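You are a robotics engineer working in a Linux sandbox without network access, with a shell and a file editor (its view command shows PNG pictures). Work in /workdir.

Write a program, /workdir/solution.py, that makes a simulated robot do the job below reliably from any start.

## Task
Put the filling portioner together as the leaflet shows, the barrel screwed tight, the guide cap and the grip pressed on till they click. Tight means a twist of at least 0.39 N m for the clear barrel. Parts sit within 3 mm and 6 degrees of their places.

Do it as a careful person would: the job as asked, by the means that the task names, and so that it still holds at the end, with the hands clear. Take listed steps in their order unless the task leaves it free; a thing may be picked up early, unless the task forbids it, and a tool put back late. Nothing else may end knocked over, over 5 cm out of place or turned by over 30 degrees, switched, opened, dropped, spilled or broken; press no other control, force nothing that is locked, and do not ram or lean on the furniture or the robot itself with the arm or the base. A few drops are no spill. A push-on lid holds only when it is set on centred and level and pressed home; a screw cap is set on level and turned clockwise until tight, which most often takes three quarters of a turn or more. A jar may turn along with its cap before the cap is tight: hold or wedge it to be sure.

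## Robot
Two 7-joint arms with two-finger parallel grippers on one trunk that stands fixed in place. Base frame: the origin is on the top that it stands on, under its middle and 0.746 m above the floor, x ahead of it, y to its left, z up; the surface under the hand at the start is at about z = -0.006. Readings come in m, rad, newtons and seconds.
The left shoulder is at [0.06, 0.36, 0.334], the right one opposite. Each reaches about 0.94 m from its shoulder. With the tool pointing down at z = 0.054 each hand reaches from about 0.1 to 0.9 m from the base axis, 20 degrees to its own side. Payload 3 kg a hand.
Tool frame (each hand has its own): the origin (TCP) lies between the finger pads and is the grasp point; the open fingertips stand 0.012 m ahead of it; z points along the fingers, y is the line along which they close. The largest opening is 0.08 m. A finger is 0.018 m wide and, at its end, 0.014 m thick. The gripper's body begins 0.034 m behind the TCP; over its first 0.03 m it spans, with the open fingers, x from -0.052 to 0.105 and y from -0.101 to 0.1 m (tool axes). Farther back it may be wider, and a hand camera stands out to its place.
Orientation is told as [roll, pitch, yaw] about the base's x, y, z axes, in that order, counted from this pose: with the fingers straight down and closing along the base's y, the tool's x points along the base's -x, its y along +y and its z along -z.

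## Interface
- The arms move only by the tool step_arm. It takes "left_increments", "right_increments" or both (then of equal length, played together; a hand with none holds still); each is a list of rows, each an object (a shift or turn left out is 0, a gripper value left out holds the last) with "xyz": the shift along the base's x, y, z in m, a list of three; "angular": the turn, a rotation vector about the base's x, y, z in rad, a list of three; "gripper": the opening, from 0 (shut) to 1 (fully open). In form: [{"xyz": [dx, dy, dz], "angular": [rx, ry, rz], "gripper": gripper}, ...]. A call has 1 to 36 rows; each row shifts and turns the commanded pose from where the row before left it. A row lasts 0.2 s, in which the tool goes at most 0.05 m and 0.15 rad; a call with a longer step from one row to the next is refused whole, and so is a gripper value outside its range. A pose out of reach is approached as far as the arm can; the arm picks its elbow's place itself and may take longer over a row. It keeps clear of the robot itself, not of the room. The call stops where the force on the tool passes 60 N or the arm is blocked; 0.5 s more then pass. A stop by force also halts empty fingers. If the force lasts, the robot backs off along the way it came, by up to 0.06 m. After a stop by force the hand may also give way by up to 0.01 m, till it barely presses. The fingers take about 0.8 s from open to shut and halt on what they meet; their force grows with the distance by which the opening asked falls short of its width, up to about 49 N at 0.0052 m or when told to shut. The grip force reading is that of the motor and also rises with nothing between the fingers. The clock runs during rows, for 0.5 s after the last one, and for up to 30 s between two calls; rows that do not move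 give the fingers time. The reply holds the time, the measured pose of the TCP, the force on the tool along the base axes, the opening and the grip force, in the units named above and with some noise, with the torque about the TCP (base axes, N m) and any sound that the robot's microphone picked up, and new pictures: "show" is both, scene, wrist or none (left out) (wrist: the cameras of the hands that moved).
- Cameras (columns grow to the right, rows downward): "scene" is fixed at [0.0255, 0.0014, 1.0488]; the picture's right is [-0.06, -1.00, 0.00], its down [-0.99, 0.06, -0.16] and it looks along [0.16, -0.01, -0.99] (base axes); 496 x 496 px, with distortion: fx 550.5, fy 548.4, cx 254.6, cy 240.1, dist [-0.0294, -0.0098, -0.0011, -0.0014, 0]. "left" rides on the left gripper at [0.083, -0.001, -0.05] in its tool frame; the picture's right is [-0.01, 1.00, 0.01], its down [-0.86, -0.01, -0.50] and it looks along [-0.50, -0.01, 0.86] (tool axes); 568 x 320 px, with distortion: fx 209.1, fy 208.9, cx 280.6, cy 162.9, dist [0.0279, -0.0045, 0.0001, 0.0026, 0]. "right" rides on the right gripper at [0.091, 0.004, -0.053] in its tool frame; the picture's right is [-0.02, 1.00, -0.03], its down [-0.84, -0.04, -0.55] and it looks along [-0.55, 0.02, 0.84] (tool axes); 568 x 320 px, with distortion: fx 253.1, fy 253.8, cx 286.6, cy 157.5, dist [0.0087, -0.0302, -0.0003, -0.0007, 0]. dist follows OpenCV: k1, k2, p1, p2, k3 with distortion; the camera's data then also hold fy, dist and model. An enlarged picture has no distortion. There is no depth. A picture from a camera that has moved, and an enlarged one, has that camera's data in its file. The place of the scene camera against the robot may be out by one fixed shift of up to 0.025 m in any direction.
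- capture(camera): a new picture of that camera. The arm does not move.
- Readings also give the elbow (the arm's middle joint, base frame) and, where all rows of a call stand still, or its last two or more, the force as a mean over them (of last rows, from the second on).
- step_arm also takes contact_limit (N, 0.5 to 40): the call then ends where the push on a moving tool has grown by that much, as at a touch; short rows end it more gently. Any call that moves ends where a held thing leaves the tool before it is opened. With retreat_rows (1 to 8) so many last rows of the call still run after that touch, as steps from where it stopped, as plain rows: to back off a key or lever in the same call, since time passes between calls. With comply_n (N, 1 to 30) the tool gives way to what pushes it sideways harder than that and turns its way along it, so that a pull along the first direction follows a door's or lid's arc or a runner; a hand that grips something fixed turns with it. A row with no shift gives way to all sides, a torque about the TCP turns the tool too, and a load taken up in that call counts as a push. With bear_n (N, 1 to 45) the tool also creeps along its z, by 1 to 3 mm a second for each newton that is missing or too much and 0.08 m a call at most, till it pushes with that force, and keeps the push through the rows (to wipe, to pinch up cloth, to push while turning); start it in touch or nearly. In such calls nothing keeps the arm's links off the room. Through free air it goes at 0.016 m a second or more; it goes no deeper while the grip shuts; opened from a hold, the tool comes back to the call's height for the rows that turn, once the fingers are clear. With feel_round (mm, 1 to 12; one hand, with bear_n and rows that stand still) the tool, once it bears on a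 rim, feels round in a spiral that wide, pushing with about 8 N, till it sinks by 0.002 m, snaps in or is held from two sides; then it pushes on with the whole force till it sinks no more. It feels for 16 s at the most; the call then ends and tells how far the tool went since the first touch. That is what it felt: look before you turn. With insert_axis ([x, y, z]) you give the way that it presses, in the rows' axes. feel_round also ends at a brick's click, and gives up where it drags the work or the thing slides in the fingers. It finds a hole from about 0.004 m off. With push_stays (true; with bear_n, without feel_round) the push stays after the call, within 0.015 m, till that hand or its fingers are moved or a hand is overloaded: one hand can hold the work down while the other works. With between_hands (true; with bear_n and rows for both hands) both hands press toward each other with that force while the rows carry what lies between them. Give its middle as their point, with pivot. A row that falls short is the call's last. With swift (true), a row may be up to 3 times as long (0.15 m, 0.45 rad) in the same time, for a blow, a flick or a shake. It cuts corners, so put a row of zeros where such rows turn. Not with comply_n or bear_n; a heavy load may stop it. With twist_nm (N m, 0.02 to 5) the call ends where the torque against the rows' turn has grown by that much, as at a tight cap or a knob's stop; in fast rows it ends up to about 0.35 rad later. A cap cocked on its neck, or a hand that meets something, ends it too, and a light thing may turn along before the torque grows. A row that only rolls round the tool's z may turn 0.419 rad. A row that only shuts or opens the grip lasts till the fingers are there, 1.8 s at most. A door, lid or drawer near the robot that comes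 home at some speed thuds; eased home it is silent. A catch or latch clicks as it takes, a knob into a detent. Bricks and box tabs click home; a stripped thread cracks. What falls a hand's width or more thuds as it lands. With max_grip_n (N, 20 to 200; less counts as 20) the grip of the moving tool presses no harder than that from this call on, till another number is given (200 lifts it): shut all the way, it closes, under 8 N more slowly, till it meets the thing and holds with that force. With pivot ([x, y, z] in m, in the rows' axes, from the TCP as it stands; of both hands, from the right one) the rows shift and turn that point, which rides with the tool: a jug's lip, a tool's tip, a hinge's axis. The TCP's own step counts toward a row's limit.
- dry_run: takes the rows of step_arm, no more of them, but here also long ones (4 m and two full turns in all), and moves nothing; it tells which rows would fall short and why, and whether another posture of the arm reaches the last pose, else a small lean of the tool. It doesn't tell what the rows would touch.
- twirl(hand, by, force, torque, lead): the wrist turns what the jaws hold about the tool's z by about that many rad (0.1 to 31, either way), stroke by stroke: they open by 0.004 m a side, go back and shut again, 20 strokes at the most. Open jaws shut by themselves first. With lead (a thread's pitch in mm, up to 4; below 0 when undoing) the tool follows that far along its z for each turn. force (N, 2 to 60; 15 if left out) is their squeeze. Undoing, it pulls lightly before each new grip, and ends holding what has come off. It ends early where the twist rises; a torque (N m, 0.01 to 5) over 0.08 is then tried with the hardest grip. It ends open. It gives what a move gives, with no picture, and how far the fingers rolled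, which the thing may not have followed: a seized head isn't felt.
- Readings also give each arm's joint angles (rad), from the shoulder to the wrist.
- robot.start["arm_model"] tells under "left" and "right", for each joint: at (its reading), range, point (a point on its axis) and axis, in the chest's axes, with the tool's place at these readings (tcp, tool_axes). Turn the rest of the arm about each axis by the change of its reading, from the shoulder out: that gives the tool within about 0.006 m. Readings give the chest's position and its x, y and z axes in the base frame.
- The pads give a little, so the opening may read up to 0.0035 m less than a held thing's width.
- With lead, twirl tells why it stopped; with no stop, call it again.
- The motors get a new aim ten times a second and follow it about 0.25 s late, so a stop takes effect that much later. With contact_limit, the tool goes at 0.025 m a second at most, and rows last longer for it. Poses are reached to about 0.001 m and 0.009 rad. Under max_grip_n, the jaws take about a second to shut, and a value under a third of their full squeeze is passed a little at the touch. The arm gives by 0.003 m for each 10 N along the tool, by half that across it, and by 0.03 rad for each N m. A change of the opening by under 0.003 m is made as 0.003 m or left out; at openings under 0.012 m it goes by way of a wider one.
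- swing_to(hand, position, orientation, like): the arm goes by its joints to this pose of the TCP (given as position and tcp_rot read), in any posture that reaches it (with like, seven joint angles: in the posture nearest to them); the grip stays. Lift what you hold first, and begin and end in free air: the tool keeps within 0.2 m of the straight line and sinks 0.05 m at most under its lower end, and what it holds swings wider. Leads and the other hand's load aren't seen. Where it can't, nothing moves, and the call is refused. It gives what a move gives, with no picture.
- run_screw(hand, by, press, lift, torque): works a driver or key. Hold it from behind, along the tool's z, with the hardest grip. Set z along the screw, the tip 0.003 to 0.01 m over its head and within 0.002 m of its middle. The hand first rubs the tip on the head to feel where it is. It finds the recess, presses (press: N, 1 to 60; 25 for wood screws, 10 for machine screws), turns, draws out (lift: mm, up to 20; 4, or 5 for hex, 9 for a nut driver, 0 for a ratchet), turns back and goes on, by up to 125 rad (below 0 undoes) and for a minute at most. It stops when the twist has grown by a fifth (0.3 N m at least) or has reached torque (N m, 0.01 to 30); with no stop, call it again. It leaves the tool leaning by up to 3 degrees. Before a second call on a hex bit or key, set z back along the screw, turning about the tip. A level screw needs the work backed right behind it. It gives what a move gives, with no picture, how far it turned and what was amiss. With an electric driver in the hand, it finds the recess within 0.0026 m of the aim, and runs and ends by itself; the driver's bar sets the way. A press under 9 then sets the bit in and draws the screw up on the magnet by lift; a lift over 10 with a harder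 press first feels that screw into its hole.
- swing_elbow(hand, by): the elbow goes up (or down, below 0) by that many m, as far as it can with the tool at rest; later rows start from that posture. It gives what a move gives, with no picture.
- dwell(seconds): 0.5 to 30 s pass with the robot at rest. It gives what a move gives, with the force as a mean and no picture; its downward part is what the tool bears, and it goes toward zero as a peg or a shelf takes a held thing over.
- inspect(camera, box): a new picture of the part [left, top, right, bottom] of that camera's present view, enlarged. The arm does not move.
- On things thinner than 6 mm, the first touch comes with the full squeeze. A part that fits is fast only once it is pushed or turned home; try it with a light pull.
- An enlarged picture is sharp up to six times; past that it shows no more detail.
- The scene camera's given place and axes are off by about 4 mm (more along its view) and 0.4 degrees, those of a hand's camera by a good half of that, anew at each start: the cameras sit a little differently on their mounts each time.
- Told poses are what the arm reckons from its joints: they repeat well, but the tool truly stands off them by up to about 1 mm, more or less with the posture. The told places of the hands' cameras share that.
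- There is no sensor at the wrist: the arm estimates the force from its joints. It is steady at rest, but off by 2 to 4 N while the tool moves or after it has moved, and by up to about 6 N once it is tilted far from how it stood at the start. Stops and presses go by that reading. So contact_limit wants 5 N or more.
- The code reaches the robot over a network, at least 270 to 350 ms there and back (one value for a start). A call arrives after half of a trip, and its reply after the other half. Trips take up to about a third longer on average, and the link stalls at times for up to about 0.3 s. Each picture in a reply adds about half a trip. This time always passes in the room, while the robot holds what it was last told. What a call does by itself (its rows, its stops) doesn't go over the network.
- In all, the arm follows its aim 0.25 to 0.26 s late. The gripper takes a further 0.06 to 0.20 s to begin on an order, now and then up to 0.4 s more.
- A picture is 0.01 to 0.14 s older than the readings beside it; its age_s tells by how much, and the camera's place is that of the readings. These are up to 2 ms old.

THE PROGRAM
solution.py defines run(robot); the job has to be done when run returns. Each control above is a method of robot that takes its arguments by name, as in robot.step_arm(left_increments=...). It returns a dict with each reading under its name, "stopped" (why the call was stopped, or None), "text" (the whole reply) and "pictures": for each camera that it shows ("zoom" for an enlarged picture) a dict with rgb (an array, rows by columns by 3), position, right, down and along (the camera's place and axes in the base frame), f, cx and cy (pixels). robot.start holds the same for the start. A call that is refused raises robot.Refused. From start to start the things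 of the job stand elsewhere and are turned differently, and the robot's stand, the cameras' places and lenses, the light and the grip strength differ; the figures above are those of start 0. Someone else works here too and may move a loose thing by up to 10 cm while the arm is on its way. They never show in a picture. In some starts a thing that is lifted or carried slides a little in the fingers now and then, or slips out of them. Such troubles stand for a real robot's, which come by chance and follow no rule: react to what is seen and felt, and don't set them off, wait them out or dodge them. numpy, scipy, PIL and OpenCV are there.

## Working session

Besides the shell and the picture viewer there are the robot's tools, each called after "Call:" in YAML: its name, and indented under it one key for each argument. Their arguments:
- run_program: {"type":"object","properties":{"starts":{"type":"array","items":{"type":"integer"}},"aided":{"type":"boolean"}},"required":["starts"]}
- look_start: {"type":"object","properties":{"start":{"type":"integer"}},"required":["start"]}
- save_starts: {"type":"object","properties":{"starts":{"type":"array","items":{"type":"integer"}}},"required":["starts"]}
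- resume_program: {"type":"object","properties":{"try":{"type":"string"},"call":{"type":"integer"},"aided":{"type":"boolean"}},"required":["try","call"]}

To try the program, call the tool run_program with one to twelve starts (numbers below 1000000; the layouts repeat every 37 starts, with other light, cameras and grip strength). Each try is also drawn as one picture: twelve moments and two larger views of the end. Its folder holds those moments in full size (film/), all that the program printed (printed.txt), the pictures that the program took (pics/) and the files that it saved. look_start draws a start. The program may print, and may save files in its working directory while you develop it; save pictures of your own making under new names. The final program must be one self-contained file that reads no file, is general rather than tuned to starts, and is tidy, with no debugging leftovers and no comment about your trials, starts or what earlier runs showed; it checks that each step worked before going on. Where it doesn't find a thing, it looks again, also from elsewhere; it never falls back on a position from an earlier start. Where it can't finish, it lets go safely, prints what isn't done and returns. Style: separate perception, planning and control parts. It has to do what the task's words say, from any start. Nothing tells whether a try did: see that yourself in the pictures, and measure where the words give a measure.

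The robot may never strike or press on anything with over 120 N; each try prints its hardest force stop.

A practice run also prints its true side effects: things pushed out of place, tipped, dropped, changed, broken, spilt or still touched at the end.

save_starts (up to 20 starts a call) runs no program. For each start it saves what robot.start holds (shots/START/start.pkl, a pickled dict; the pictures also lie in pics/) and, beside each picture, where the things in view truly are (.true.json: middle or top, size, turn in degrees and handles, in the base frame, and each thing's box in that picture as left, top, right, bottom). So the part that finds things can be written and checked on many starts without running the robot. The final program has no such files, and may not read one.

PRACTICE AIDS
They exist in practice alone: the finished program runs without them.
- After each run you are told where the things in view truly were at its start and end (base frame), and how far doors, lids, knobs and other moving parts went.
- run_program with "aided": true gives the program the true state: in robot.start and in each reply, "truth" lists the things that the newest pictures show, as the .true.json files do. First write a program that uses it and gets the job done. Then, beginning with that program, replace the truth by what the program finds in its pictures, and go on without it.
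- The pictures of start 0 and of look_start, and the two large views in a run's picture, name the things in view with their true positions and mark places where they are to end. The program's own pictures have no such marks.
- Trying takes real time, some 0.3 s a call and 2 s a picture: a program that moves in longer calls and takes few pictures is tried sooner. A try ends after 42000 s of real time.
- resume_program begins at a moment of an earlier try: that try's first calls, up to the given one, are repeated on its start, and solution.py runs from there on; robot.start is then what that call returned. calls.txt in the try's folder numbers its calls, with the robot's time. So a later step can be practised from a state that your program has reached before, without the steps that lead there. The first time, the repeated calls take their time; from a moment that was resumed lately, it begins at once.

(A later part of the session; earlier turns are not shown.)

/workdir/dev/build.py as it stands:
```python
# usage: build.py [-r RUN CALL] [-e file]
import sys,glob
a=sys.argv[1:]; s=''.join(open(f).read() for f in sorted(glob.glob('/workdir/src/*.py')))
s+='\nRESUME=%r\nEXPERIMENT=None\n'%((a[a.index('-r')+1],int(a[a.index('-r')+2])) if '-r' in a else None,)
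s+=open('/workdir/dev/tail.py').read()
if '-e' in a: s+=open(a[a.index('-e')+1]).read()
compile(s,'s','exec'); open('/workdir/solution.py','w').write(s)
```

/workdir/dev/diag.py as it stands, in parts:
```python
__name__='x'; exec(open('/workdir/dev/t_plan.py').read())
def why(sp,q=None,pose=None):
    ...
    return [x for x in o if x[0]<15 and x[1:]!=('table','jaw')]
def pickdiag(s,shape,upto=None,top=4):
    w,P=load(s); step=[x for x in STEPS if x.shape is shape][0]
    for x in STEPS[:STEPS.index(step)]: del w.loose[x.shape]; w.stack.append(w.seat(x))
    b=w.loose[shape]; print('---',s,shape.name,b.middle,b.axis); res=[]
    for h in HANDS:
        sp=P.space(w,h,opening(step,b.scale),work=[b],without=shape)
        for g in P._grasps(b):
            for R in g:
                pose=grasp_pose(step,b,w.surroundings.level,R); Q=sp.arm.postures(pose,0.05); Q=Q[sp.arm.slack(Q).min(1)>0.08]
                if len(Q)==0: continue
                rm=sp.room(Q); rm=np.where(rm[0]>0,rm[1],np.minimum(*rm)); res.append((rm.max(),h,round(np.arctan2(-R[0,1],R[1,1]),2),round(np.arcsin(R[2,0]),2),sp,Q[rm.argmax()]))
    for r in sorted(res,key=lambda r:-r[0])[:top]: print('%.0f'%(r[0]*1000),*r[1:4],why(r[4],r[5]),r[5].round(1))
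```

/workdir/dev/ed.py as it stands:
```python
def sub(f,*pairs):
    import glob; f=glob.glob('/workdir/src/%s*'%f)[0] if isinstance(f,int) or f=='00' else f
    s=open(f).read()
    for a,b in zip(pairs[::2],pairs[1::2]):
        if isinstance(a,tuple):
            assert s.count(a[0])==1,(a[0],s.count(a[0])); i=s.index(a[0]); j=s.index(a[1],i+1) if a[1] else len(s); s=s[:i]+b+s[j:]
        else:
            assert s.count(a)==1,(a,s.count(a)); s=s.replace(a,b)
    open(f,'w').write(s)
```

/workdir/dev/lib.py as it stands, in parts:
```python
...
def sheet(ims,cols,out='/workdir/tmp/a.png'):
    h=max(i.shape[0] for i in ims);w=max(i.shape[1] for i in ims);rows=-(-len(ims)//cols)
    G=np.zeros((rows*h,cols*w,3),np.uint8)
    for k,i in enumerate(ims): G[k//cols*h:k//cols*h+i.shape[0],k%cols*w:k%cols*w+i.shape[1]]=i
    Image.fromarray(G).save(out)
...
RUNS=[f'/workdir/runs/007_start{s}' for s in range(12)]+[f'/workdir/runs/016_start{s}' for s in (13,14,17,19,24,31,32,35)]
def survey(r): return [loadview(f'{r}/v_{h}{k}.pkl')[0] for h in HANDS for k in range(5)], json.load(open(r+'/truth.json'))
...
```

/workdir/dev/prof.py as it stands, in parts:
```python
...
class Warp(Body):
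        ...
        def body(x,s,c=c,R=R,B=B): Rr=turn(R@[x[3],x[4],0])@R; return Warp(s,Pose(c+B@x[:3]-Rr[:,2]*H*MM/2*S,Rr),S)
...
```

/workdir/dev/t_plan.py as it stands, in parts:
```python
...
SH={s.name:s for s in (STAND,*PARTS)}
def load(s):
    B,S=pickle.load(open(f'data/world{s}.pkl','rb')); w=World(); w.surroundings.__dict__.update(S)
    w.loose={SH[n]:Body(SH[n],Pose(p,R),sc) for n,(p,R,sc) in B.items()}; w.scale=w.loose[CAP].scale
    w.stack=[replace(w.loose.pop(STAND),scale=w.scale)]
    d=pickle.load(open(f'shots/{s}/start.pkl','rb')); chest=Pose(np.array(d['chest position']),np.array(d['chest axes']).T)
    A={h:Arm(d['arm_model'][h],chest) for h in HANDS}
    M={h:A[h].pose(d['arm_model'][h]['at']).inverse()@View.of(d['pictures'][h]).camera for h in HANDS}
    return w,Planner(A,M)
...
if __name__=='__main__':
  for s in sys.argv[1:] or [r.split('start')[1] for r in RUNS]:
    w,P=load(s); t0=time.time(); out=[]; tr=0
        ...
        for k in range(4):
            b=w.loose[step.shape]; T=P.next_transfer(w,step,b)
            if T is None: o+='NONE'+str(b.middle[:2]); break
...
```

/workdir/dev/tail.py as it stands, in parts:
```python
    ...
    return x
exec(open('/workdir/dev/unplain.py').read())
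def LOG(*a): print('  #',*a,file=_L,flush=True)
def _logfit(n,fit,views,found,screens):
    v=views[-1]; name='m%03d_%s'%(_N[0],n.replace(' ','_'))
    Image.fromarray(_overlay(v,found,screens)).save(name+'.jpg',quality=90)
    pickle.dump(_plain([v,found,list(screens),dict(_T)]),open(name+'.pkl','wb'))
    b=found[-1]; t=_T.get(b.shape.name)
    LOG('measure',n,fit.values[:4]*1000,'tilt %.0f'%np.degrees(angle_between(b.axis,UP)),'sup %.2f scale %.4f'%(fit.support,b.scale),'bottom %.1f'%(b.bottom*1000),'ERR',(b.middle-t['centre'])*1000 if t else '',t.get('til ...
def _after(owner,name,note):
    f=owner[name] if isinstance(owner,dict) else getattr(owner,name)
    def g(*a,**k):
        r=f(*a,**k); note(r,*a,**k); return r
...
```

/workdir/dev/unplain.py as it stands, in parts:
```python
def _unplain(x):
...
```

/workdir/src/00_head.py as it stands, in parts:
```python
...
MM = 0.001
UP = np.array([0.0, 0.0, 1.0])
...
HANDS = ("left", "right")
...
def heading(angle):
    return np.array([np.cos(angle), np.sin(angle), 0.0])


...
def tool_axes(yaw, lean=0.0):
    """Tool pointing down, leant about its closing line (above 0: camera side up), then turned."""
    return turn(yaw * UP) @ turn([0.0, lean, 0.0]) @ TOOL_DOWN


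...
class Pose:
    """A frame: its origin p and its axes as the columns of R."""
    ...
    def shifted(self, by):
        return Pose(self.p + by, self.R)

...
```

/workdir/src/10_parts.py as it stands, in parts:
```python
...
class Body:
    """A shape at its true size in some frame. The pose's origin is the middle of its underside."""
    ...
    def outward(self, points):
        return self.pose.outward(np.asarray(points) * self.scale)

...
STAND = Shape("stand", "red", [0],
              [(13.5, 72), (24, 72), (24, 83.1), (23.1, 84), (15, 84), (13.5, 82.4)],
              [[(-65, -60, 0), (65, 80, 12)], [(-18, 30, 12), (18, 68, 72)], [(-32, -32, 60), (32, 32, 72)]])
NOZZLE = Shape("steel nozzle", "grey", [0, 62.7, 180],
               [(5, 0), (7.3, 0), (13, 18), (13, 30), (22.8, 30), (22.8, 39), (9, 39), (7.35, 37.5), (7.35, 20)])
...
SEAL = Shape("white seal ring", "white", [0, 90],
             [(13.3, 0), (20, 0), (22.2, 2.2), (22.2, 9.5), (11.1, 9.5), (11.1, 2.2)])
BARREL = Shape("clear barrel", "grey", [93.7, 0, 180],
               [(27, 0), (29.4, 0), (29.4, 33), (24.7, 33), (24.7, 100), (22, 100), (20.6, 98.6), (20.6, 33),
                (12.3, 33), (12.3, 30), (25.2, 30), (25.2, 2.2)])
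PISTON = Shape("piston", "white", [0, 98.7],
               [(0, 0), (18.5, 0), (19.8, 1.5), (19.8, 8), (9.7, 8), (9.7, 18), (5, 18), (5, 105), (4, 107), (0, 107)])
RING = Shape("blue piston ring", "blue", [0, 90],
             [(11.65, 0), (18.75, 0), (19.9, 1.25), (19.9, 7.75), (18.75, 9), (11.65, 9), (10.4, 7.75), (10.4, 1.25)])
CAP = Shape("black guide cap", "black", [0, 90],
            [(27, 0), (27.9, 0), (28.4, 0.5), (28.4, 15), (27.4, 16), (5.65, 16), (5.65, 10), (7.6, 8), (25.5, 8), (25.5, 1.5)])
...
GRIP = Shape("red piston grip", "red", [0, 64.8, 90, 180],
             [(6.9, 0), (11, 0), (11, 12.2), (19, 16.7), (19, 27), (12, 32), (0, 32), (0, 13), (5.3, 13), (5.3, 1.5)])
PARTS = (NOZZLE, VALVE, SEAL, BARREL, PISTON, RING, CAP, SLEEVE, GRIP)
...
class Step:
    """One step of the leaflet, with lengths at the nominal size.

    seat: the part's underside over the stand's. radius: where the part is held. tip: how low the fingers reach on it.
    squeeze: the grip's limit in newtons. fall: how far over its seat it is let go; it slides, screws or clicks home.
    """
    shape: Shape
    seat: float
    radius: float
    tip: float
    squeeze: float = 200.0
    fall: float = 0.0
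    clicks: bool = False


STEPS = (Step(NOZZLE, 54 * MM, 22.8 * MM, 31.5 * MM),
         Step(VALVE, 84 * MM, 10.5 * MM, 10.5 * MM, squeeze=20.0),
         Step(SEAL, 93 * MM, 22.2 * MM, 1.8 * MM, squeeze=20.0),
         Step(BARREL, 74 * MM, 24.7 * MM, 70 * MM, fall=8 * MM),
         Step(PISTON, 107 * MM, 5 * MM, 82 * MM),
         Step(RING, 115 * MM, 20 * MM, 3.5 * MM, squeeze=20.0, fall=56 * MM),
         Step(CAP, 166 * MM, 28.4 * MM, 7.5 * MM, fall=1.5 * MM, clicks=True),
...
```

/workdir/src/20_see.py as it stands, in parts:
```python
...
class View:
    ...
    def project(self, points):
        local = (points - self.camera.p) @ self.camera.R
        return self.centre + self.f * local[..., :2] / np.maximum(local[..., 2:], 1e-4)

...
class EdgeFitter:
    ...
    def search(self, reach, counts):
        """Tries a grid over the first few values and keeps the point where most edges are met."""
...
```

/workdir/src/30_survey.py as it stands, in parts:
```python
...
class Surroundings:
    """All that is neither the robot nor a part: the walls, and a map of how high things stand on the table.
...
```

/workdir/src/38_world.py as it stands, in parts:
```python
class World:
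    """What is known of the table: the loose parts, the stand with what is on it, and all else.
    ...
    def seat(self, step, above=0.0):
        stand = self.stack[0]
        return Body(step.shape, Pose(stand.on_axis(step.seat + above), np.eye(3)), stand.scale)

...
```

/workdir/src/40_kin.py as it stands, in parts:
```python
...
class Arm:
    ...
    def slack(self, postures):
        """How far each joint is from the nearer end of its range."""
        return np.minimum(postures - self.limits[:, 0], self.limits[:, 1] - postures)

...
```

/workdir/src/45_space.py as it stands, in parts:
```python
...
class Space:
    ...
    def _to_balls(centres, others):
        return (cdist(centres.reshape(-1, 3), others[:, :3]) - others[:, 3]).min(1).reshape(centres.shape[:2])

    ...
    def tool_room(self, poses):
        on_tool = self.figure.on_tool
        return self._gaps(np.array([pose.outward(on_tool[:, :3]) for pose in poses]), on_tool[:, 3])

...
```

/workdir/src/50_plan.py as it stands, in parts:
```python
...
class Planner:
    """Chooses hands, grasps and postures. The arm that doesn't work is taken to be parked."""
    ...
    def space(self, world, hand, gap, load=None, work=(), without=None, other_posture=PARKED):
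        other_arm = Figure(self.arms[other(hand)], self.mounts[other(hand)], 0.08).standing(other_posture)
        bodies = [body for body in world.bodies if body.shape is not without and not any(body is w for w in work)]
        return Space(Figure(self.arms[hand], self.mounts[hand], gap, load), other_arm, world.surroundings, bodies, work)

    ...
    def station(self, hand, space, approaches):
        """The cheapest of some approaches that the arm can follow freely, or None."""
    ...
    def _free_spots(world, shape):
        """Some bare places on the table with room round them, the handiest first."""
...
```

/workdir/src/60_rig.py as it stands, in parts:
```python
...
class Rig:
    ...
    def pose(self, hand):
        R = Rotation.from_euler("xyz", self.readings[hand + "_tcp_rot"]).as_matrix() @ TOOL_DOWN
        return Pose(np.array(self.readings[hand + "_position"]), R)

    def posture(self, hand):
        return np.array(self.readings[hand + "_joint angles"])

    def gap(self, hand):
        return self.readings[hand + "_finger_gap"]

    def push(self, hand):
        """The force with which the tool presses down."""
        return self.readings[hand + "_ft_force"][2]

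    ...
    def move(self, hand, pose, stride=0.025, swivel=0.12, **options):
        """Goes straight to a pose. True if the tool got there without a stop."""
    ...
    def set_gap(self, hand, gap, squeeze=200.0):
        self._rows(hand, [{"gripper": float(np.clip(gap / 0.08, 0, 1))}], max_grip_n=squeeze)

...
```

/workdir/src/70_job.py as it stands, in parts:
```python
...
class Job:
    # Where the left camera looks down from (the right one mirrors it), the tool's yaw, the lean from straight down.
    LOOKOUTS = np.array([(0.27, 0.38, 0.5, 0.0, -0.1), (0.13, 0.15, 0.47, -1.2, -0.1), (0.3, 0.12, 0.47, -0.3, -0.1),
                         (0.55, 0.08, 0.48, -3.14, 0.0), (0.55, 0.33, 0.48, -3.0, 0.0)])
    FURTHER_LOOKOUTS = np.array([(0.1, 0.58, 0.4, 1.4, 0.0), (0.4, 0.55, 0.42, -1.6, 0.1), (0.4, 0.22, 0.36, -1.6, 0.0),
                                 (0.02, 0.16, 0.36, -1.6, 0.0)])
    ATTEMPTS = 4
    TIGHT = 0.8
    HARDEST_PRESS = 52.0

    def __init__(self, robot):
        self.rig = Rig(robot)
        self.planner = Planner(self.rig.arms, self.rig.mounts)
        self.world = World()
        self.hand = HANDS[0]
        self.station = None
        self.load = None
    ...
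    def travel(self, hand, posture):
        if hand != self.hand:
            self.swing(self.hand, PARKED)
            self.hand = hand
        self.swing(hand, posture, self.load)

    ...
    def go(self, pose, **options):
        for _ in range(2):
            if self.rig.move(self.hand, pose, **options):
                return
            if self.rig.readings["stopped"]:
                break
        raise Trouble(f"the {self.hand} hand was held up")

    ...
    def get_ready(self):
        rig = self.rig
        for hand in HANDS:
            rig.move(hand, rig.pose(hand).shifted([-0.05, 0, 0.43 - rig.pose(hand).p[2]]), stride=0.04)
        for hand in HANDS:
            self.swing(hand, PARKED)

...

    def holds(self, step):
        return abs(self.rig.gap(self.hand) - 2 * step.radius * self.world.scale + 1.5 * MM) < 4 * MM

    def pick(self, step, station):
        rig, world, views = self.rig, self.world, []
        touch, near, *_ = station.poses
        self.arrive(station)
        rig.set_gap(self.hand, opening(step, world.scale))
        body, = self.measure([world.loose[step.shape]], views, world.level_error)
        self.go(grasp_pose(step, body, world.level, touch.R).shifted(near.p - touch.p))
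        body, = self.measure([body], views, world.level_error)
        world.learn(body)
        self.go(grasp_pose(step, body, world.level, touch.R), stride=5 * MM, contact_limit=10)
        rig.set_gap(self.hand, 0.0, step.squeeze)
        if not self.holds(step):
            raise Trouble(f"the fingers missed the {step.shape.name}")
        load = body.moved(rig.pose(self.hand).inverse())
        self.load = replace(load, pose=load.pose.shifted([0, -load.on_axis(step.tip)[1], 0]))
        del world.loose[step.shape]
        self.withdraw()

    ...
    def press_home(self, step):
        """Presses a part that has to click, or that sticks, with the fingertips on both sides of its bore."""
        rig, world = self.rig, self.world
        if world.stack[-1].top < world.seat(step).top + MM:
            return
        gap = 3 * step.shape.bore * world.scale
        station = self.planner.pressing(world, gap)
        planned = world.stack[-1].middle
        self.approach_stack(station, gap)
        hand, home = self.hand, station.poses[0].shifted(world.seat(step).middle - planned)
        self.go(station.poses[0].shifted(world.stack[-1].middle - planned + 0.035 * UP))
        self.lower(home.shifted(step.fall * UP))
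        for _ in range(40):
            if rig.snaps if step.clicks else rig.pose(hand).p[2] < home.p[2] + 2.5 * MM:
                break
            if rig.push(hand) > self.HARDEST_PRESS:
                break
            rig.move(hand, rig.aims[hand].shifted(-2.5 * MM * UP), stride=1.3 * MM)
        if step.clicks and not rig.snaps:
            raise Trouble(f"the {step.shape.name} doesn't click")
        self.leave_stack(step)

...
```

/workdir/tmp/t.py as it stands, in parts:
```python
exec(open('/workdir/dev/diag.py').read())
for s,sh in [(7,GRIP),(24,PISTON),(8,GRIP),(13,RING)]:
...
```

```bash
cd /workdir
python3 - <<'E'
exec(open('dev/ed.py').read())
sub(10,"    squeeze: the grip's limit in newtons. fall: how far over its seat it is let go; it slides, screws or clicks home.\n",
"    squeeze: the grip's limit in newtons. pinch: how far the fingers may close on it without putting it out of round.\n    fall: how far over its seat it is let go; it slides, screws or clicks home.\n",
"    fall: float = 0.0\n","    pinch: float = np.inf\n    fall: float = 0.0\n",
"1.8 * MM, squeeze=20.0","1.8 * MM, squeeze=20.0, pinch=1.3 * MM","20 * MM, 3.5 * MM, squeeze=20.0","19.9 * MM, 3.5 * MM, squeeze=20.0, pinch=1.5 * MM")
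sub(70,"rig.set_gap(self.hand, 0.0, step.squeeze)","rig.set_gap(self.hand, 2 * step.radius * body.scale - step.pinch, step.squeeze)",
("    def holds","    def pick"),'''    def holds(self, step):
        give = 2 * step.radius * self.world.scale - self.rig.gap(self.hand)
        return -2.5 * MM < give < 5.5 * MM and self.rig.squeeze(self.hand) > 1.0

''',"HARDEST_PRESS = 52.0","HARDEST_PRESS = 48.0","if rig.push(hand) > self.HARDEST_PRESS:",'if rig.push(hand) > self.HARDEST_PRESS or rig.readings["stopped"]:',"shifted(-2.5 * MM * UP), stride=1.3 * MM","shifted(-2 * MM * UP), stride=MM")
sub(60,"    def push(self",'    def squeeze(self, hand):\n        return self.readings[hand + "_gripper_force"]\n\n    def push(self')
sub('dev/t_plan.py',("def load(s):","    d=pickle"),'''exec(open('/workdir/dev/unplain.py').read())
import os
def state(f):
    rig,rest,rd=_unplain(pickle.load(open(f,'rb'))); w=World(); w.__dict__.update(rest['world'].__dict__); return w,Planner(rig['arms'],rig['mounts'])
def load(s):
    if not os.path.exists(f'data/world{s}.pkl'):
        return state(min((f for f in glob.glob(f'runs/02[37]_start{s}/state*.pkl') if int(f.split('state')[1][:-4])>20),key=lambda f:int(f.split('state')[1][:-4])))
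    B,S=pickle.load(open(f'data/world{s}.pkl','rb')); w=World(); w.surroundings.__dict__.update(S)
    w.loose={SH[n]:Body(SH[n],Pose(p,R),sc) for n,(p,R,sc) in B.items()}; w.scale=w.loose[CAP].scale
    w.stack=[replace(w.loose.pop(STAND),scale=w.scale)]
''',"[r.split('start')[1] for r in RUNS]","range(37)")
sub('dev/diag.py',("def pickdiag","    b=w.loose"),'''def upto(s,shape):
    w,P=load(s); step=STEPS[PARTS.index(shape)]
    for x in STEPS[:STEPS.index(step)]: del w.loose[x.shape]; w.stack.append(w.seat(x))
    return w,P
def pickdiag(s,shape,top=4):
    w,P=s if isinstance(s,tuple) else state(s) if isinstance(s,str) else upto(s,shape); step=STEPS[PARTS.index(shape)]; s=s if isinstance(s,int) else ''
''')
E
cat dev/unplain.py; python3 - <<'E'
exec(open('/workdir/dev/diag.py').read())
pickdiag('runs/027_start33/state132.pkl',BARREL)
pickdiag('runs/027_start30/state256.pkl',PISTON)
pickdiag(26,NOZZLE,3); pickdiag(2,BARREL,3); pickdiag(6,RING,3); pickdiag(9,GRIP,3); pickdiag(17,RING,3); pickdiag(24,RING,3); pickdiag(32,SEAL,3)
E
```

```text
def _unplain(x):
    if isinstance(x,tuple) and x and isinstance(x[0],str) and x[0][0]=='$':
        if x[0]=='$shape': return [s for s in (STAND,*PARTS) if s.name==x[1]][0]
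        if x[0]=='$dict': return {_unplain(k):_unplain(v) for k,v in x[1]}
        if x[0]=='$seq': return {'list':list,'set':set}[x[1]](_unplain(v) for v in x[2])
        o=object.__new__(globals()[x[1]]); o.__dict__.update(_unplain(x[2]))
        if x[1]=='Surroundings': o.field=o._distance_field()
        return o
    return x
---  clear barrel [0.384 0.189 0.028] [-0.646 -0.761 -0.065]
-0 left -2.26 -0.44 [(0, 'clut', 'jaw'), (5, 'Wclear barrel', 'hand')] [-2.2 -0.4  2.7  2.5  0.8  0.8 -2.5]
-0 right -2.26 -0.44 [(0, 'clut', 'jaw'), (5, 'Wclear barrel', 'hand')] [ 1.5  1.1 -0.8  1.4  0.9  1.5 -3.5]
-1 left -2.27 -0.45 [(-1, 'clut', 'jaw'), (5, 'Wclear barrel', 'hand')] [-2.2 -0.4  2.7  2.6  1.2  0.7 -2.8]
-1 right -2.27 -0.45 [(-1, 'clut', 'jaw'), (5, 'Wclear barrel', 'hand'), (5, 'fixed', 'L3')] [ 1.8  1.6 -1.4  1.4  1.3  1.8 -3.5]
---  piston [ 0.209 -0.249  0.005] [ 0.388 -0.909 -0.151]
-4 right -1.13 0.78 [(2, 'own', 'palm')] [-1.4 -1.5  2.   2.9  1.8  2.2  0. ]
-4 right -1.13 -0.44 [(2, 'Wpiston', 'cam'), (2, 'clear barrel', 'L6'), (3, 'own', 'palm'), (7, 'fixed', 'L3')] [-1.4 -0.9  2.2  2.7 -2.2 -0.5 -2.1]
-4 right -1.13 -0.29 [(-1, 'Wpiston', 'cam'), (1, 'own', 'palm')] [-1.5 -0.8  2.1  2.8 -2.  -0.5 -2.5]
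-4 right -1.13 0.59 [(-4, 'fixed', 'L3'), (2, 'own', 'palm')] [-1.3 -1.2  2.   2.9  1.7  1.7  0.1]
--- 26 steel nozzle [ 0.153 -0.472  0.017] [0. 0. 1.]
3 right 2.36 -0.2 [(3, 'clut', 'hand'), (13, 'own', 'back')] [ 1.8 -0.3 -2.4  2.9  2.3 -0.3  1. ]
-9 right 0.26 0.6 [(-9, 'own', 'palm'), (2, 'clut', 'palm')] [-0.2  0.6 -0.1  2.7  2.6 -0.5 -3.1]
-11 right 2.62 -0.2 [(-11, 'clut', 'hand')] [ 1.8 -0.4 -2.3  3.   2.1 -0.3  1.1]
--- 2 clear barrel [0.446 0.194 0.026] [ 0.208 -0.976 -0.065]
-2 left -1.38 0.78 [(-2, 'clut', 'palm'), (0, 'piston', 'L5'), (4, 'stand', 'jaw'), (14, 'Wclear barrel', 'hand')] [ 1.5  0.8 -0.8  2.2 -0.   0.9 -0.5]
-2 right -1.38 0.78 [(-2, 'clut', 'palm'), (4, 'stand', 'jaw'), (14, 'Wclear barrel', 'hand')] [0.3 0.9 0.7 1.8 1.7 0.1 0.2]
-4 left -1.38 0.59 [(-4, 'stand', 'palm'), (3, 'clut', 'palm'), (13, 'Wclear barrel', 'hand')] [-0.7  1.6  1.4  2.2 -1.8  2.1  0.3]
--- 6 blue piston ring [0.098 0.483 0.   ] [0. 0. 1.]
10 left -1.57 -0.4 [(10, 'own', 'back')] [ 1.4 -0.6 -2.7  2.7  2.7 -0.3  0.7]
10 left -1.83 -0.4 [(10, 'own', 'back'), (13, 'red piston grip', 'cam')] [ 1.2 -0.7 -2.3  2.8  2.1 -0.5  1.3]
5 left -1.31 -0.4 [(5, 'own', 'palm')] [ 1.2 -0.6 -2.7  2.7  2.8 -0.3  0.8]
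--- 9 red piston grip [0.18  0.284 0.011] [0. 0. 1.]
-0 right 1.83 -0.4 [(0, 'clut', 'palm'), (12, 'fixed', 'palm')] [-2.6 -1.1 -2.3  1.9 -1.3  0.4  0.3]
-0 left 1.83 -0.4 [(0, 'clut', 'palm'), (12, 'own', 'palm')] [ 1.7  0.8 -1.   2.8 -2.1 -0.5 -1.7]
-1 left 2.09 -0.2 [(-1, 'clut', 'cam'), (10, 'own', 'back')] [ 0.7  0.3  0.3  3.   2.1 -0.1  1.1]
--- 17 blue piston ring [ 0.047 -0.249  0.001] [0. 0. 1.]
-7 right -1.83 -0.4 [(-7, 'own', 'back')] [-1.1 -0.7  2.4  2.9 -1.9 -0.5 -1.2]
-7 left -1.83 -0.4 [(-7, 'fixed', 'back')] [ 0.9  0.9  0.6  2.  -1.5  0.2  0.8]
-8 left -1.31 -0.4 [(-8, 'fixed', 'back')] [-0.3 -1.4  2.   2.   1.9  0.8 -0.6]
--- 24 blue piston ring [-0.001 -0.083  0.   ] [0. 0. 1.]
6 right 1.31 -0.4 [(6, 'fixed', 'back')] [-1.8 -0.3 -2.8  2.8 -2.5  0.4 -3.4]
6 right 1.57 -0.4 [(6, 'fixed', 'back')] [-1.9 -0.3 -2.7  2.8 -2.7  0.4 -3.5]
6 right 1.83 -0.4 [(6, 'fixed', 'back')] [-2.8 -0.6 -2.2  2.8 -2.6  0.5  2. ]
--- 32 white seal ring [0.173 0.355 0.001] [0. 0. 1.]
-6 right -2.88 -0.4 [(-6, 'fixed', 'back')] [ 0.7  1.6  1.3  1.  -1.1  1.4 -1.7]
-6 left -2.88 -0.4 [(-6, 'own', 'back')] [-0.7  0.6  0.8  2.8  2.2 -0.4  1.3]
-6 right 2.88 -0.4 [(-6, 'fixed', 'back')] [ 0.7  1.4  1.   1.4 -0.7  0.9 -1.3]
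```

```bash
cd /workdir && python3 - <<'E'
exec(open('/workdir/dev/lib.py').read())
ims=[]
for r,ks in (('016_start17',(5,6)),('016_start32',(0,1))):
    vs,T=survey('runs/'+r); z0=T['portioner stand']['foot_top_z'][0]; print(z0)
    for k in ks:
        v=vs[k]; sd=1 if k<5 else -1
        X,Y=np.meshgrid(np.arange(.25,-.15,-.001),sd*.36+np.arange(.18,-.18,-.001),indexing='ij')
        uv=v.project(np.dstack([X,Y,X*0+z0])).astype(np.float32); im=cv2.remap(v.rgb,uv,None,cv2.INTER_CUBIC)
        for g in (50,100,150,250,350): im[g,::4]=(255,255,0)
        for g in (80,180,280): im[::4,g]=(255,255,0)
        ims.append(im)
sheet(ims,4)
E
```

```text
-0.002
-0.009
```

View /workdir/tmp/a.png

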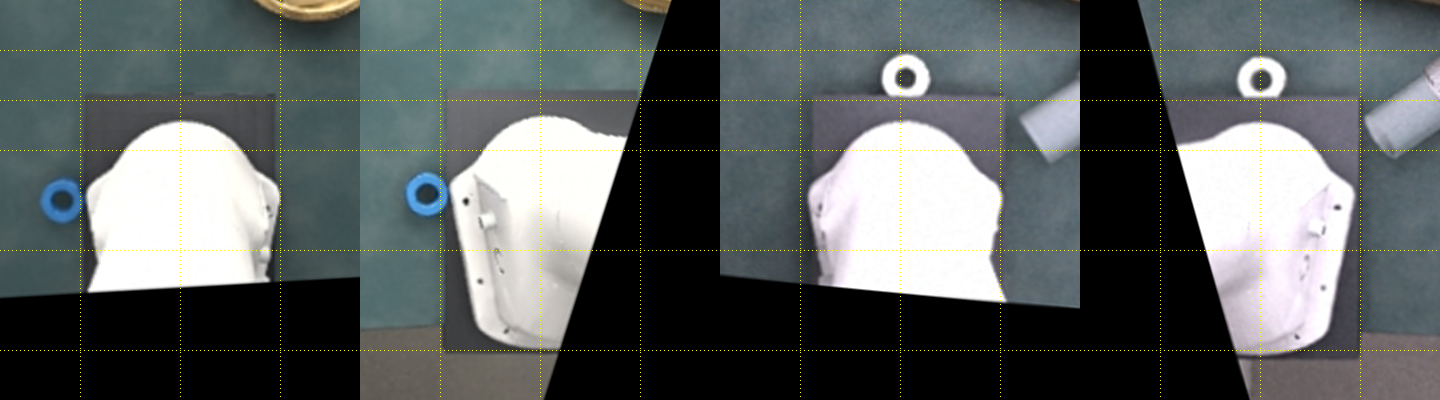

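```bash
cd /workdir && grep -ln dry_run dev/*.py; grep -n -B3 -A6 dry_run dev/e5.py | cut -c1-220 | head -40; grep -h -m3 "short\|itself" runs/01[0-5]*/printed.txt | cut -c1-400 | head -6
```

```text
dev/e5.py
16-    def probe(tag,P0,P1,yaw0,yaw):
17-        P0=np.array(P0);P1=np.array(P1)
18-        rows=[{'xyz':(P0-b.pos(h)).tolist(),'angular':[0,0,yaw-yaw0]}]+[{'xyz':((P1-P0)/30).tolist()}]*30
19:        t=time.time(); r=robot.dry_run(right_increments=rows); log(tag,yaw,P0,P1,'%.1f'%(time.time()-t),r['text'][:700].replace('\n','|'))
20-    go(h,Pose(np.array([0.35,0.0,0.3]),tool_axes(1.5)))
21-    for lp in ([0,-0.5,0,2.1,0,1.54,0],[0.5,-0.6,0,1.8,0,1.54,0]):
22-        go('left',lp)
23-        for z in (0.02,0.1,0.2):
24-            for yaw in (3.14,1.57):
25-                probe('front',[0.36,0.33,z],[0.06,0.33,z],1.5,yaw)
```

```bash
cd /workdir && grep -rh -m2 "^front" runs/01[0-5]*/*.txt | cut -c1-900 | head -3; cat > dev/x5.py <<'E'
import re
def EXPERIMENT(job):
    job.get_ready(); job.survey(); w=job.world; rig=job.rig; P=job.planner; res=[]
    def probe(tag,h,centre,d,yawoff,lean,z,far):
        R=tool_axes(np.arctan2(d[1],d[0])+np.pi+yawoff,lean); p0=np.r_[centre,z]+far*d; now=rig.aims[h]
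        rv=Rotation.from_matrix(R@now.R.T).as_rotvec()
        rows=[{'angular':rv.tolist()},{'xyz':(p0-now.p).tolist()}]+[{'xyz':(-0.003*d).tolist()}]*34
        r=rig.robot.r.dry_run(**{h+'_increments':rows})
        sp=P.space(w,h,0.06); F=sp.figure; c=np.array([Pose(p0-0.003*k*d,R).outward(F.on_tool[:,:3]) for k in range(35)])
        room=(np.minimum(sp._to_balls(c,sp.fixed),sp._to_balls(c,sp.own))-1.1*F.on_tool[:,3]).min(1)-.007
        res.append((tag,h,p0,R,d,far,r['text'])); LOG('PROBE',tag,h,yawoff,lean,'model %.0f'%(1000*far-3*np.argmax(room<0)),r['text'][:330].replace('\n','|'))
    for tag,h,centre,a in (('ofront','right',(.06,.36),0),('oside','right',(.06,.36),-1.57),('odiag','right',(.06,.36),-.8),('front','left',(.06,.36),0),('side','left',(.06,.36),-1.57),('pole','left',(0,0),0),('pside','left',(0,0),1.57)):
        d=heading(a); far=.17 if tag[0]=='p' else .2
        for yawoff,leans in ((0,(0,-.3,-.5)),(.5,(-.4,)),(np.pi,(.6,.9))):
            R=tool_axes(a+np.pi+yawoff,leans[-1]); p=np.r_[centre,.03]+(far-.03)*d
            sp=P.space(w,h,0.06); sp.bodies=[]; S=sp.surroundings=Surroundings(); S.field[:]=1
            st=P.station(h,sp,[[Pose(p+k*.05*UP+k*.01*d,R) for k in range(4)]])
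            if st is None or P.space(w,h,.06).room(st.posture[None])[1][0]<0: LOG('PROBE none',tag,yawoff); continue
            try: job.travel(h,st.posture)
            except Trouble: continue
            rig.set_gap(h,.06)
            for lean in leans: probe(tag,h,centre,d,yawoff,lean,.01,far)
    pickle.dump(res,open('probe.pkl','wb'))
E
python3 dev/build.py -e dev/x5.py
```

```text
front 3.14 [0.36 0.33 0.02] [0.06 0.33 0.02] 0.5 right hand would fall short: row 16, 17, 18, 19, 20, 21, 22, 23, 24, 25, 26, 27, 28, 29, 30, 31 (row 16: the arm would meet the robot's body; short by 0.004 m and 0.0 rad; no clear posture reaches the last pose from here)
front 1.57 [0.36 0.33 0.02] [0.06 0.33 0.02] 0.6 right hand would fall short: row 12, 13, 14, 15, 16, 17, 18, 19, 20, 21, 22, 23, 24, 25, 26, 27, 28, 29, 30, 31 (row 12: the arm would meet the robot's body; short by 0.013 m and 0.0 rad; no clear posture reaches the last pose from here)
```

Call:
run_program:
  starts: [29]
  aided: true

```text
start 29: the program ran to its end; ended at 145 s after 85 calls; force stops 0; side effects: none; picture: runs/028_start29/film.png
truly, at the start (base frame, m): portioner stand middle [0.201, 0.093, 0.037], turned -84.0 degrees; steel nozzle middle [0.221, 0.321, 0.014], turned -179.0 degrees; red valve middle [0.242, -0.098, 0.002], turned -116.0 degrees; white seal ring middle [0.401, -0.098, -0.002], turned -123.0 degrees; piston middle [0.357, -0.174, 0.05], turned -40.0 degrees; blue piston ring middle [0.545, -0.247, -0.002], turned -147.0 degrees; brass portion sleeve middle [0.419, 0.011, 0.002], turned -161.0 degrees; clear barrel middle [0.325, 0.231, 0.023], turned 88.0 degrees; black guide cap middle [0.357, -0.276, 0.001], turned 152.0 degrees; red piston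 grip middle [0.54, -0.118, 0.01], turned 156.0 degrees; portioner leaflet middle [0.613, 0.177, 0.12], turned -92.0 degrees; drying block middle [0.385, 0.287, 0.011], turned -70.0 degrees; small bamboo basket middle [0.317, -0.494, 0.019], turned -65.0 degrees; small bamboo basket middle [0.567, -0.585, 0.019], turned -63.0 degrees
truly, at the end (base frame, m): portioner stand middle [0.201, 0.093, 0.037], turned -84.0 degrees; steel nozzle middle [0.221, 0.321, 0.014], turned -179.0 degrees; red valve middle [0.242, -0.098, 0.002], turned -116.0 degrees; white seal ring middle [0.401, -0.098, -0.002], turned -123.0 degrees; piston middle [0.357, -0.174, 0.05], turned -40.0 degrees; blue piston ring middle [0.545, -0.247, -0.002], turned -147.0 degrees; brass portion sleeve middle [0.419, 0.011, 0.002], turned -161.0 degrees; clear barrel middle [0.325, 0.231, 0.023], turned 88.0 degrees; black guide cap middle [0.357, -0.276, 0.001], turned 152.0 degrees; red piston grip middle [0.54, -0.118, 0.01], turned 156.0 degrees; drying block middle [0.385, 0.287, 0.011], turned -70.0 degrees
```

```bash
cd /workdir && grep PROBE runs/028_start29/log.txt | head -4 | cut -c1-420; grep -c PROBE runs/028_start29/log.txt
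```

```text
  # PROBE ofront right 0 0 model 146 right hand would fall short: row 19, 20, 21, 22, 23, 24, 25, 26, 27, 28, 29, 30, 31, 32, 33, 34, 35, 36 (row 19: the arm would meet the robot's body; short by 0.005 m and 0.0 rad; no clear posture reaches the last pose from here)
  # PROBE ofront right 0 -0.3 model 125 right hand would fall short: row 24, 25, 26, 27, 28, 29, 30, 31, 32, 33, 34, 35, 36 (row 24: the arm would meet the other arm; short by 0.004 m and 0.0 rad; no clear posture reaches the last pose from here)
  # PROBE ofront right 0 -0.5 model 110 right hand would fall short: row 28, 29, 30, 31, 32, 33, 34, 35, 36 (row 28: the arm would meet the robot's body; short by 0.003 m and 0.0 rad; no clear posture reaches the last pose from here)
  # PROBE none ofront 0.5
33
```

```bash
cd /workdir && python3 - <<'E'
import re
for l in open('runs/028_start29/log.txt'):
    if 'PROBE' in l and 'none' not in l:
        a=l.split(); m=re.search(r'\(row (\d+): ([^;]*); short by ([\d.]+) m and ([\d.]+)',l); far=170 if a[2][0]=='p' else 200
        print(*a[2:8], *(('sim %.0f'%(far-3*(int(m[1])-2)+1000*float(m[3])),m[2][-16:],m[3],m[4]) if m else (l[-60:-1],)))
E
```

```text
ofront right 0 0 model 146 sim 154 the robot's body 0.005 0.0
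ofront right 0 -0.3 model 125 sim 138 et the other arm 0.004 0.0
ofront right 0 -0.5 model 110 sim 125 the robot's body 0.003 0.0
oside right 0 0 model 146 sim 155 the robot's body 0.006 0.0
oside right 0 -0.3 model 125 sim 139 the robot's body 0.005 0.0
oside right 0 -0.5 model 200 sim 127 the robot's body 0.005 0.0
oside right 0.5 -0.4 model 116 sim 137 the robot's body 0.003 0.0
odiag right 0 0 model 146 sim 157 the robot's body 0.005 0.0
odiag right 0 -0.3 model 125 sim 142 the robot's body 0.005 0.0
odiag right 0 -0.5 model 110 sim 129 the robot's body 0.004 0.0
odiag right 0.5 -0.4 model 116 sim 139 the robot's body 0.005 0.0
odiag right 3.141592653589793 0.6 model 155 sim 156 the robot's body 0.004 0.0
odiag right 3.141592653589793 0.9 model 119 sim 126 the robot's body 0.004 0.0
front left 3.141592653589793 0.6 model 155 sim 153 the robot's body 0.004 0.0
front left 3.141592653589793 0.9 model 122 sim 123 the robot's body 0.004 0.0
side left 3.141592653589793 0.6 model 155 sim 154 the robot's body 0.005 0.0
side left 3.141592653589793 0.9 model 122 sim 209 the robot's body 0.009 0.0
pole left 0 0 model 83 sim 86 the robot's body 0.006 0.0
pole left 0 -0.3 model 170   # PROBE pole left 0 -0.3 model 170 every row is in reach
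pole left 0 -0.5 model 170   # PROBE pole left 0 -0.5 model 170 every row is in reach
pole left 0.5 -0.4 model 80   # PROBE pole left 0.5 -0.4 model 80 every row is in reach
pole left 3.141592653589793 0.6 model 86 e left 3.141592653589793 0.6 model 86 every row is in reach
pole left 3.141592653589793 0.9 model 170  left 3.141592653589793 0.9 model 170 every row is in reach
```

```bash
cd /workdir
cat > dev/x5.py <<'E'
def EXPERIMENT(job):
    job.get_ready(); job.survey(); w=job.world; rig=job.rig; P=job.planner
    for h in HANDS:
      LOG('PROBE mount',rig.mounts[h].p*1000,rig.mounts[h].R[:,2])
      for lean in (0,.85,1.0,1.15,-.55,-.7,-.9):
        sp=P.space(w,h,0.04); F=sp.figure; A=[]
        for spot in P._free_spots(w,None):
            for y in P.YAWS[::2]:
                R=tool_axes(y,lean); z=0.1-sp.tool_room([Pose(np.r_[spot,0.1],R)])[0][0]
                A.append([Pose(np.r_[spot,z+d],R) for d in (.025,.08)])
        st=P.station(h,sp,A)
        if st is None: LOG('PROBE none',lean); continue
        try: job.travel(h,st.posture)
        except Trouble: continue
        rig.set_gap(h,.04); job.go(st.poses[0]); rig.move(h,st.poses[0].shifted(-.06*UP),stride=2*MM,contact_limit=7); p=rig.pose(h)
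        LOG('PROBE',h,lean,'%.3f'%np.arcsin(p.R[2,0]),'touch %.1f'%(1000*(p.p[2]-_T['portioner stand']['foot_top_z'][0])),'model tool %.1f'%(1000*(z-w.level)),'arm gap %.1f'%(1000*sp.room(rig.posture(h)[None])[0][0]))
        job.go(st.poses[1])
E
python3 dev/build.py -e dev/x5.py
```

```text
(no output)
```

Call:
run_program:
  starts: [31]
  aided: true

```text
start 31: the program ran to its end; ended at 257 s after 110 calls; force stops 0; side effects: none; picture: runs/029_start31/film.png
truly, at the start (base frame, m): portioner stand middle [0.31, 0.113, 0.035], turned -3.0 degrees; red valve middle [0.355, 0.297, 0.003], turned 29.0 degrees; white seal ring middle [0.623, 0.543, -0.002], turned 148.0 degrees; piston middle [0.458, 0.127, 0.046], turned 179.0 degrees; blue piston ring middle [0.161, 0.131, -0.002], turned -118.0 degrees; brass portion sleeve middle [0.42, 0.288, 0.003], turned 176.0 degrees; clear barrel middle [0.408, 0.438, 0.021], turned 44.0 degrees; black guide cap middle [0.152, 0.005, 0.002], turned 30.0 degrees; red piston grip middle [0.249, 0.274, 0.009], turned 1.0 degrees; portioner leaflet middle [0.604, 0.185, 0.124], turned -91.0 degrees; drying block middle [0.277, 0.404, 0.01], turned -100.0 degrees
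truly, at the end (base frame, m): portioner stand middle [0.31, 0.113, 0.035], turned -3.0 degrees; steel nozzle middle [0.152, -0.182, 0.013], turned 110.0 degrees; red valve middle [0.355, 0.297, 0.003], turned 29.0 degrees; white seal ring middle [0.623, 0.543, -0.002], turned 148.0 degrees; piston middle [0.458, 0.127, 0.046], turned 179.0 degrees; blue piston ring middle [0.161, 0.131, -0.002], turned -118.0 degrees; brass portion sleeve middle [0.42, 0.288, 0.003], turned 176.0 degrees; clear barrel middle [0.408, 0.438, 0.021], turned 44.0 degrees; black guide cap middle [0.152, 0.005, 0.002], turned 30.0 degrees; red piston grip middle [0.249, 0.274, 0.009], turned 1.0 degrees; small bamboo basket middle [0.255, -0.374, 0.019], turned -4.0 degrees; small bamboo basket middle [0.44, -0.481, 0.019], turned -69.0 degrees; portioner leaflet middle [0.604, 0.185, 0.124], turned -91.0 degrees; small bamboo basket middle [0.238, -0.575, 0.019], turned -103.0 degrees
```

```bash
cd /workdir && grep "PROBE\|MARK" runs/029_start31/log.txt
```

```text
  # MARK 35 ['stand'] level -4.0 scale 0.9683 cpu 17
  # PROBE mount [ 83.04   4.87 -48.78] [-0.6   0.04  0.8 ]
  # PROBE left 0 -0.002 touch 11.9 model tool 12.0 arm gap -1.6
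  # PROBE left 0.85 0.853 touch 14.5 model tool 14.7 arm gap -2.2
  # PROBE left 1.0 0.999 touch 19.1 model tool 18.4 arm gap -0.9
  # PROBE left 1.15 1.150 touch 28.8 model tool 30.0 arm gap -3.4
  # PROBE left -0.55 -0.548 touch 14.7 model tool 25.4 arm gap -12.0
  # PROBE left -0.7 -0.684 touch 21.9 model tool 41.7 arm gap -19.5
  # PROBE left -0.9 -0.902 touch 44.2 model tool 63.1 arm gap -21.0
  # PROBE mount [ 87.72   4.95 -50.82] [-0.58 -0.03  0.81]
  # PROBE right 0 0.000 touch 12.0 model tool 12.0 arm gap -2.2
  # PROBE right 0.85 0.848 touch 14.6 model tool 14.7 arm gap -2.7
  # PROBE right 1.0 0.996 touch 19.0 model tool 18.4 arm gap -1.2
  # PROBE right 1.15 1.146 touch 28.5 model tool 30.0 arm gap -3.4
  # PROBE right -0.55 -0.550 touch 14.9 model tool 25.8 arm gap -13.2
  # PROBE right -0.7 -0.700 touch 23.8 model tool 42.9 arm gap -21.1
  # PROBE right -0.9 -0.901 touch 44.3 model tool 65.1 arm gap -23.4
```

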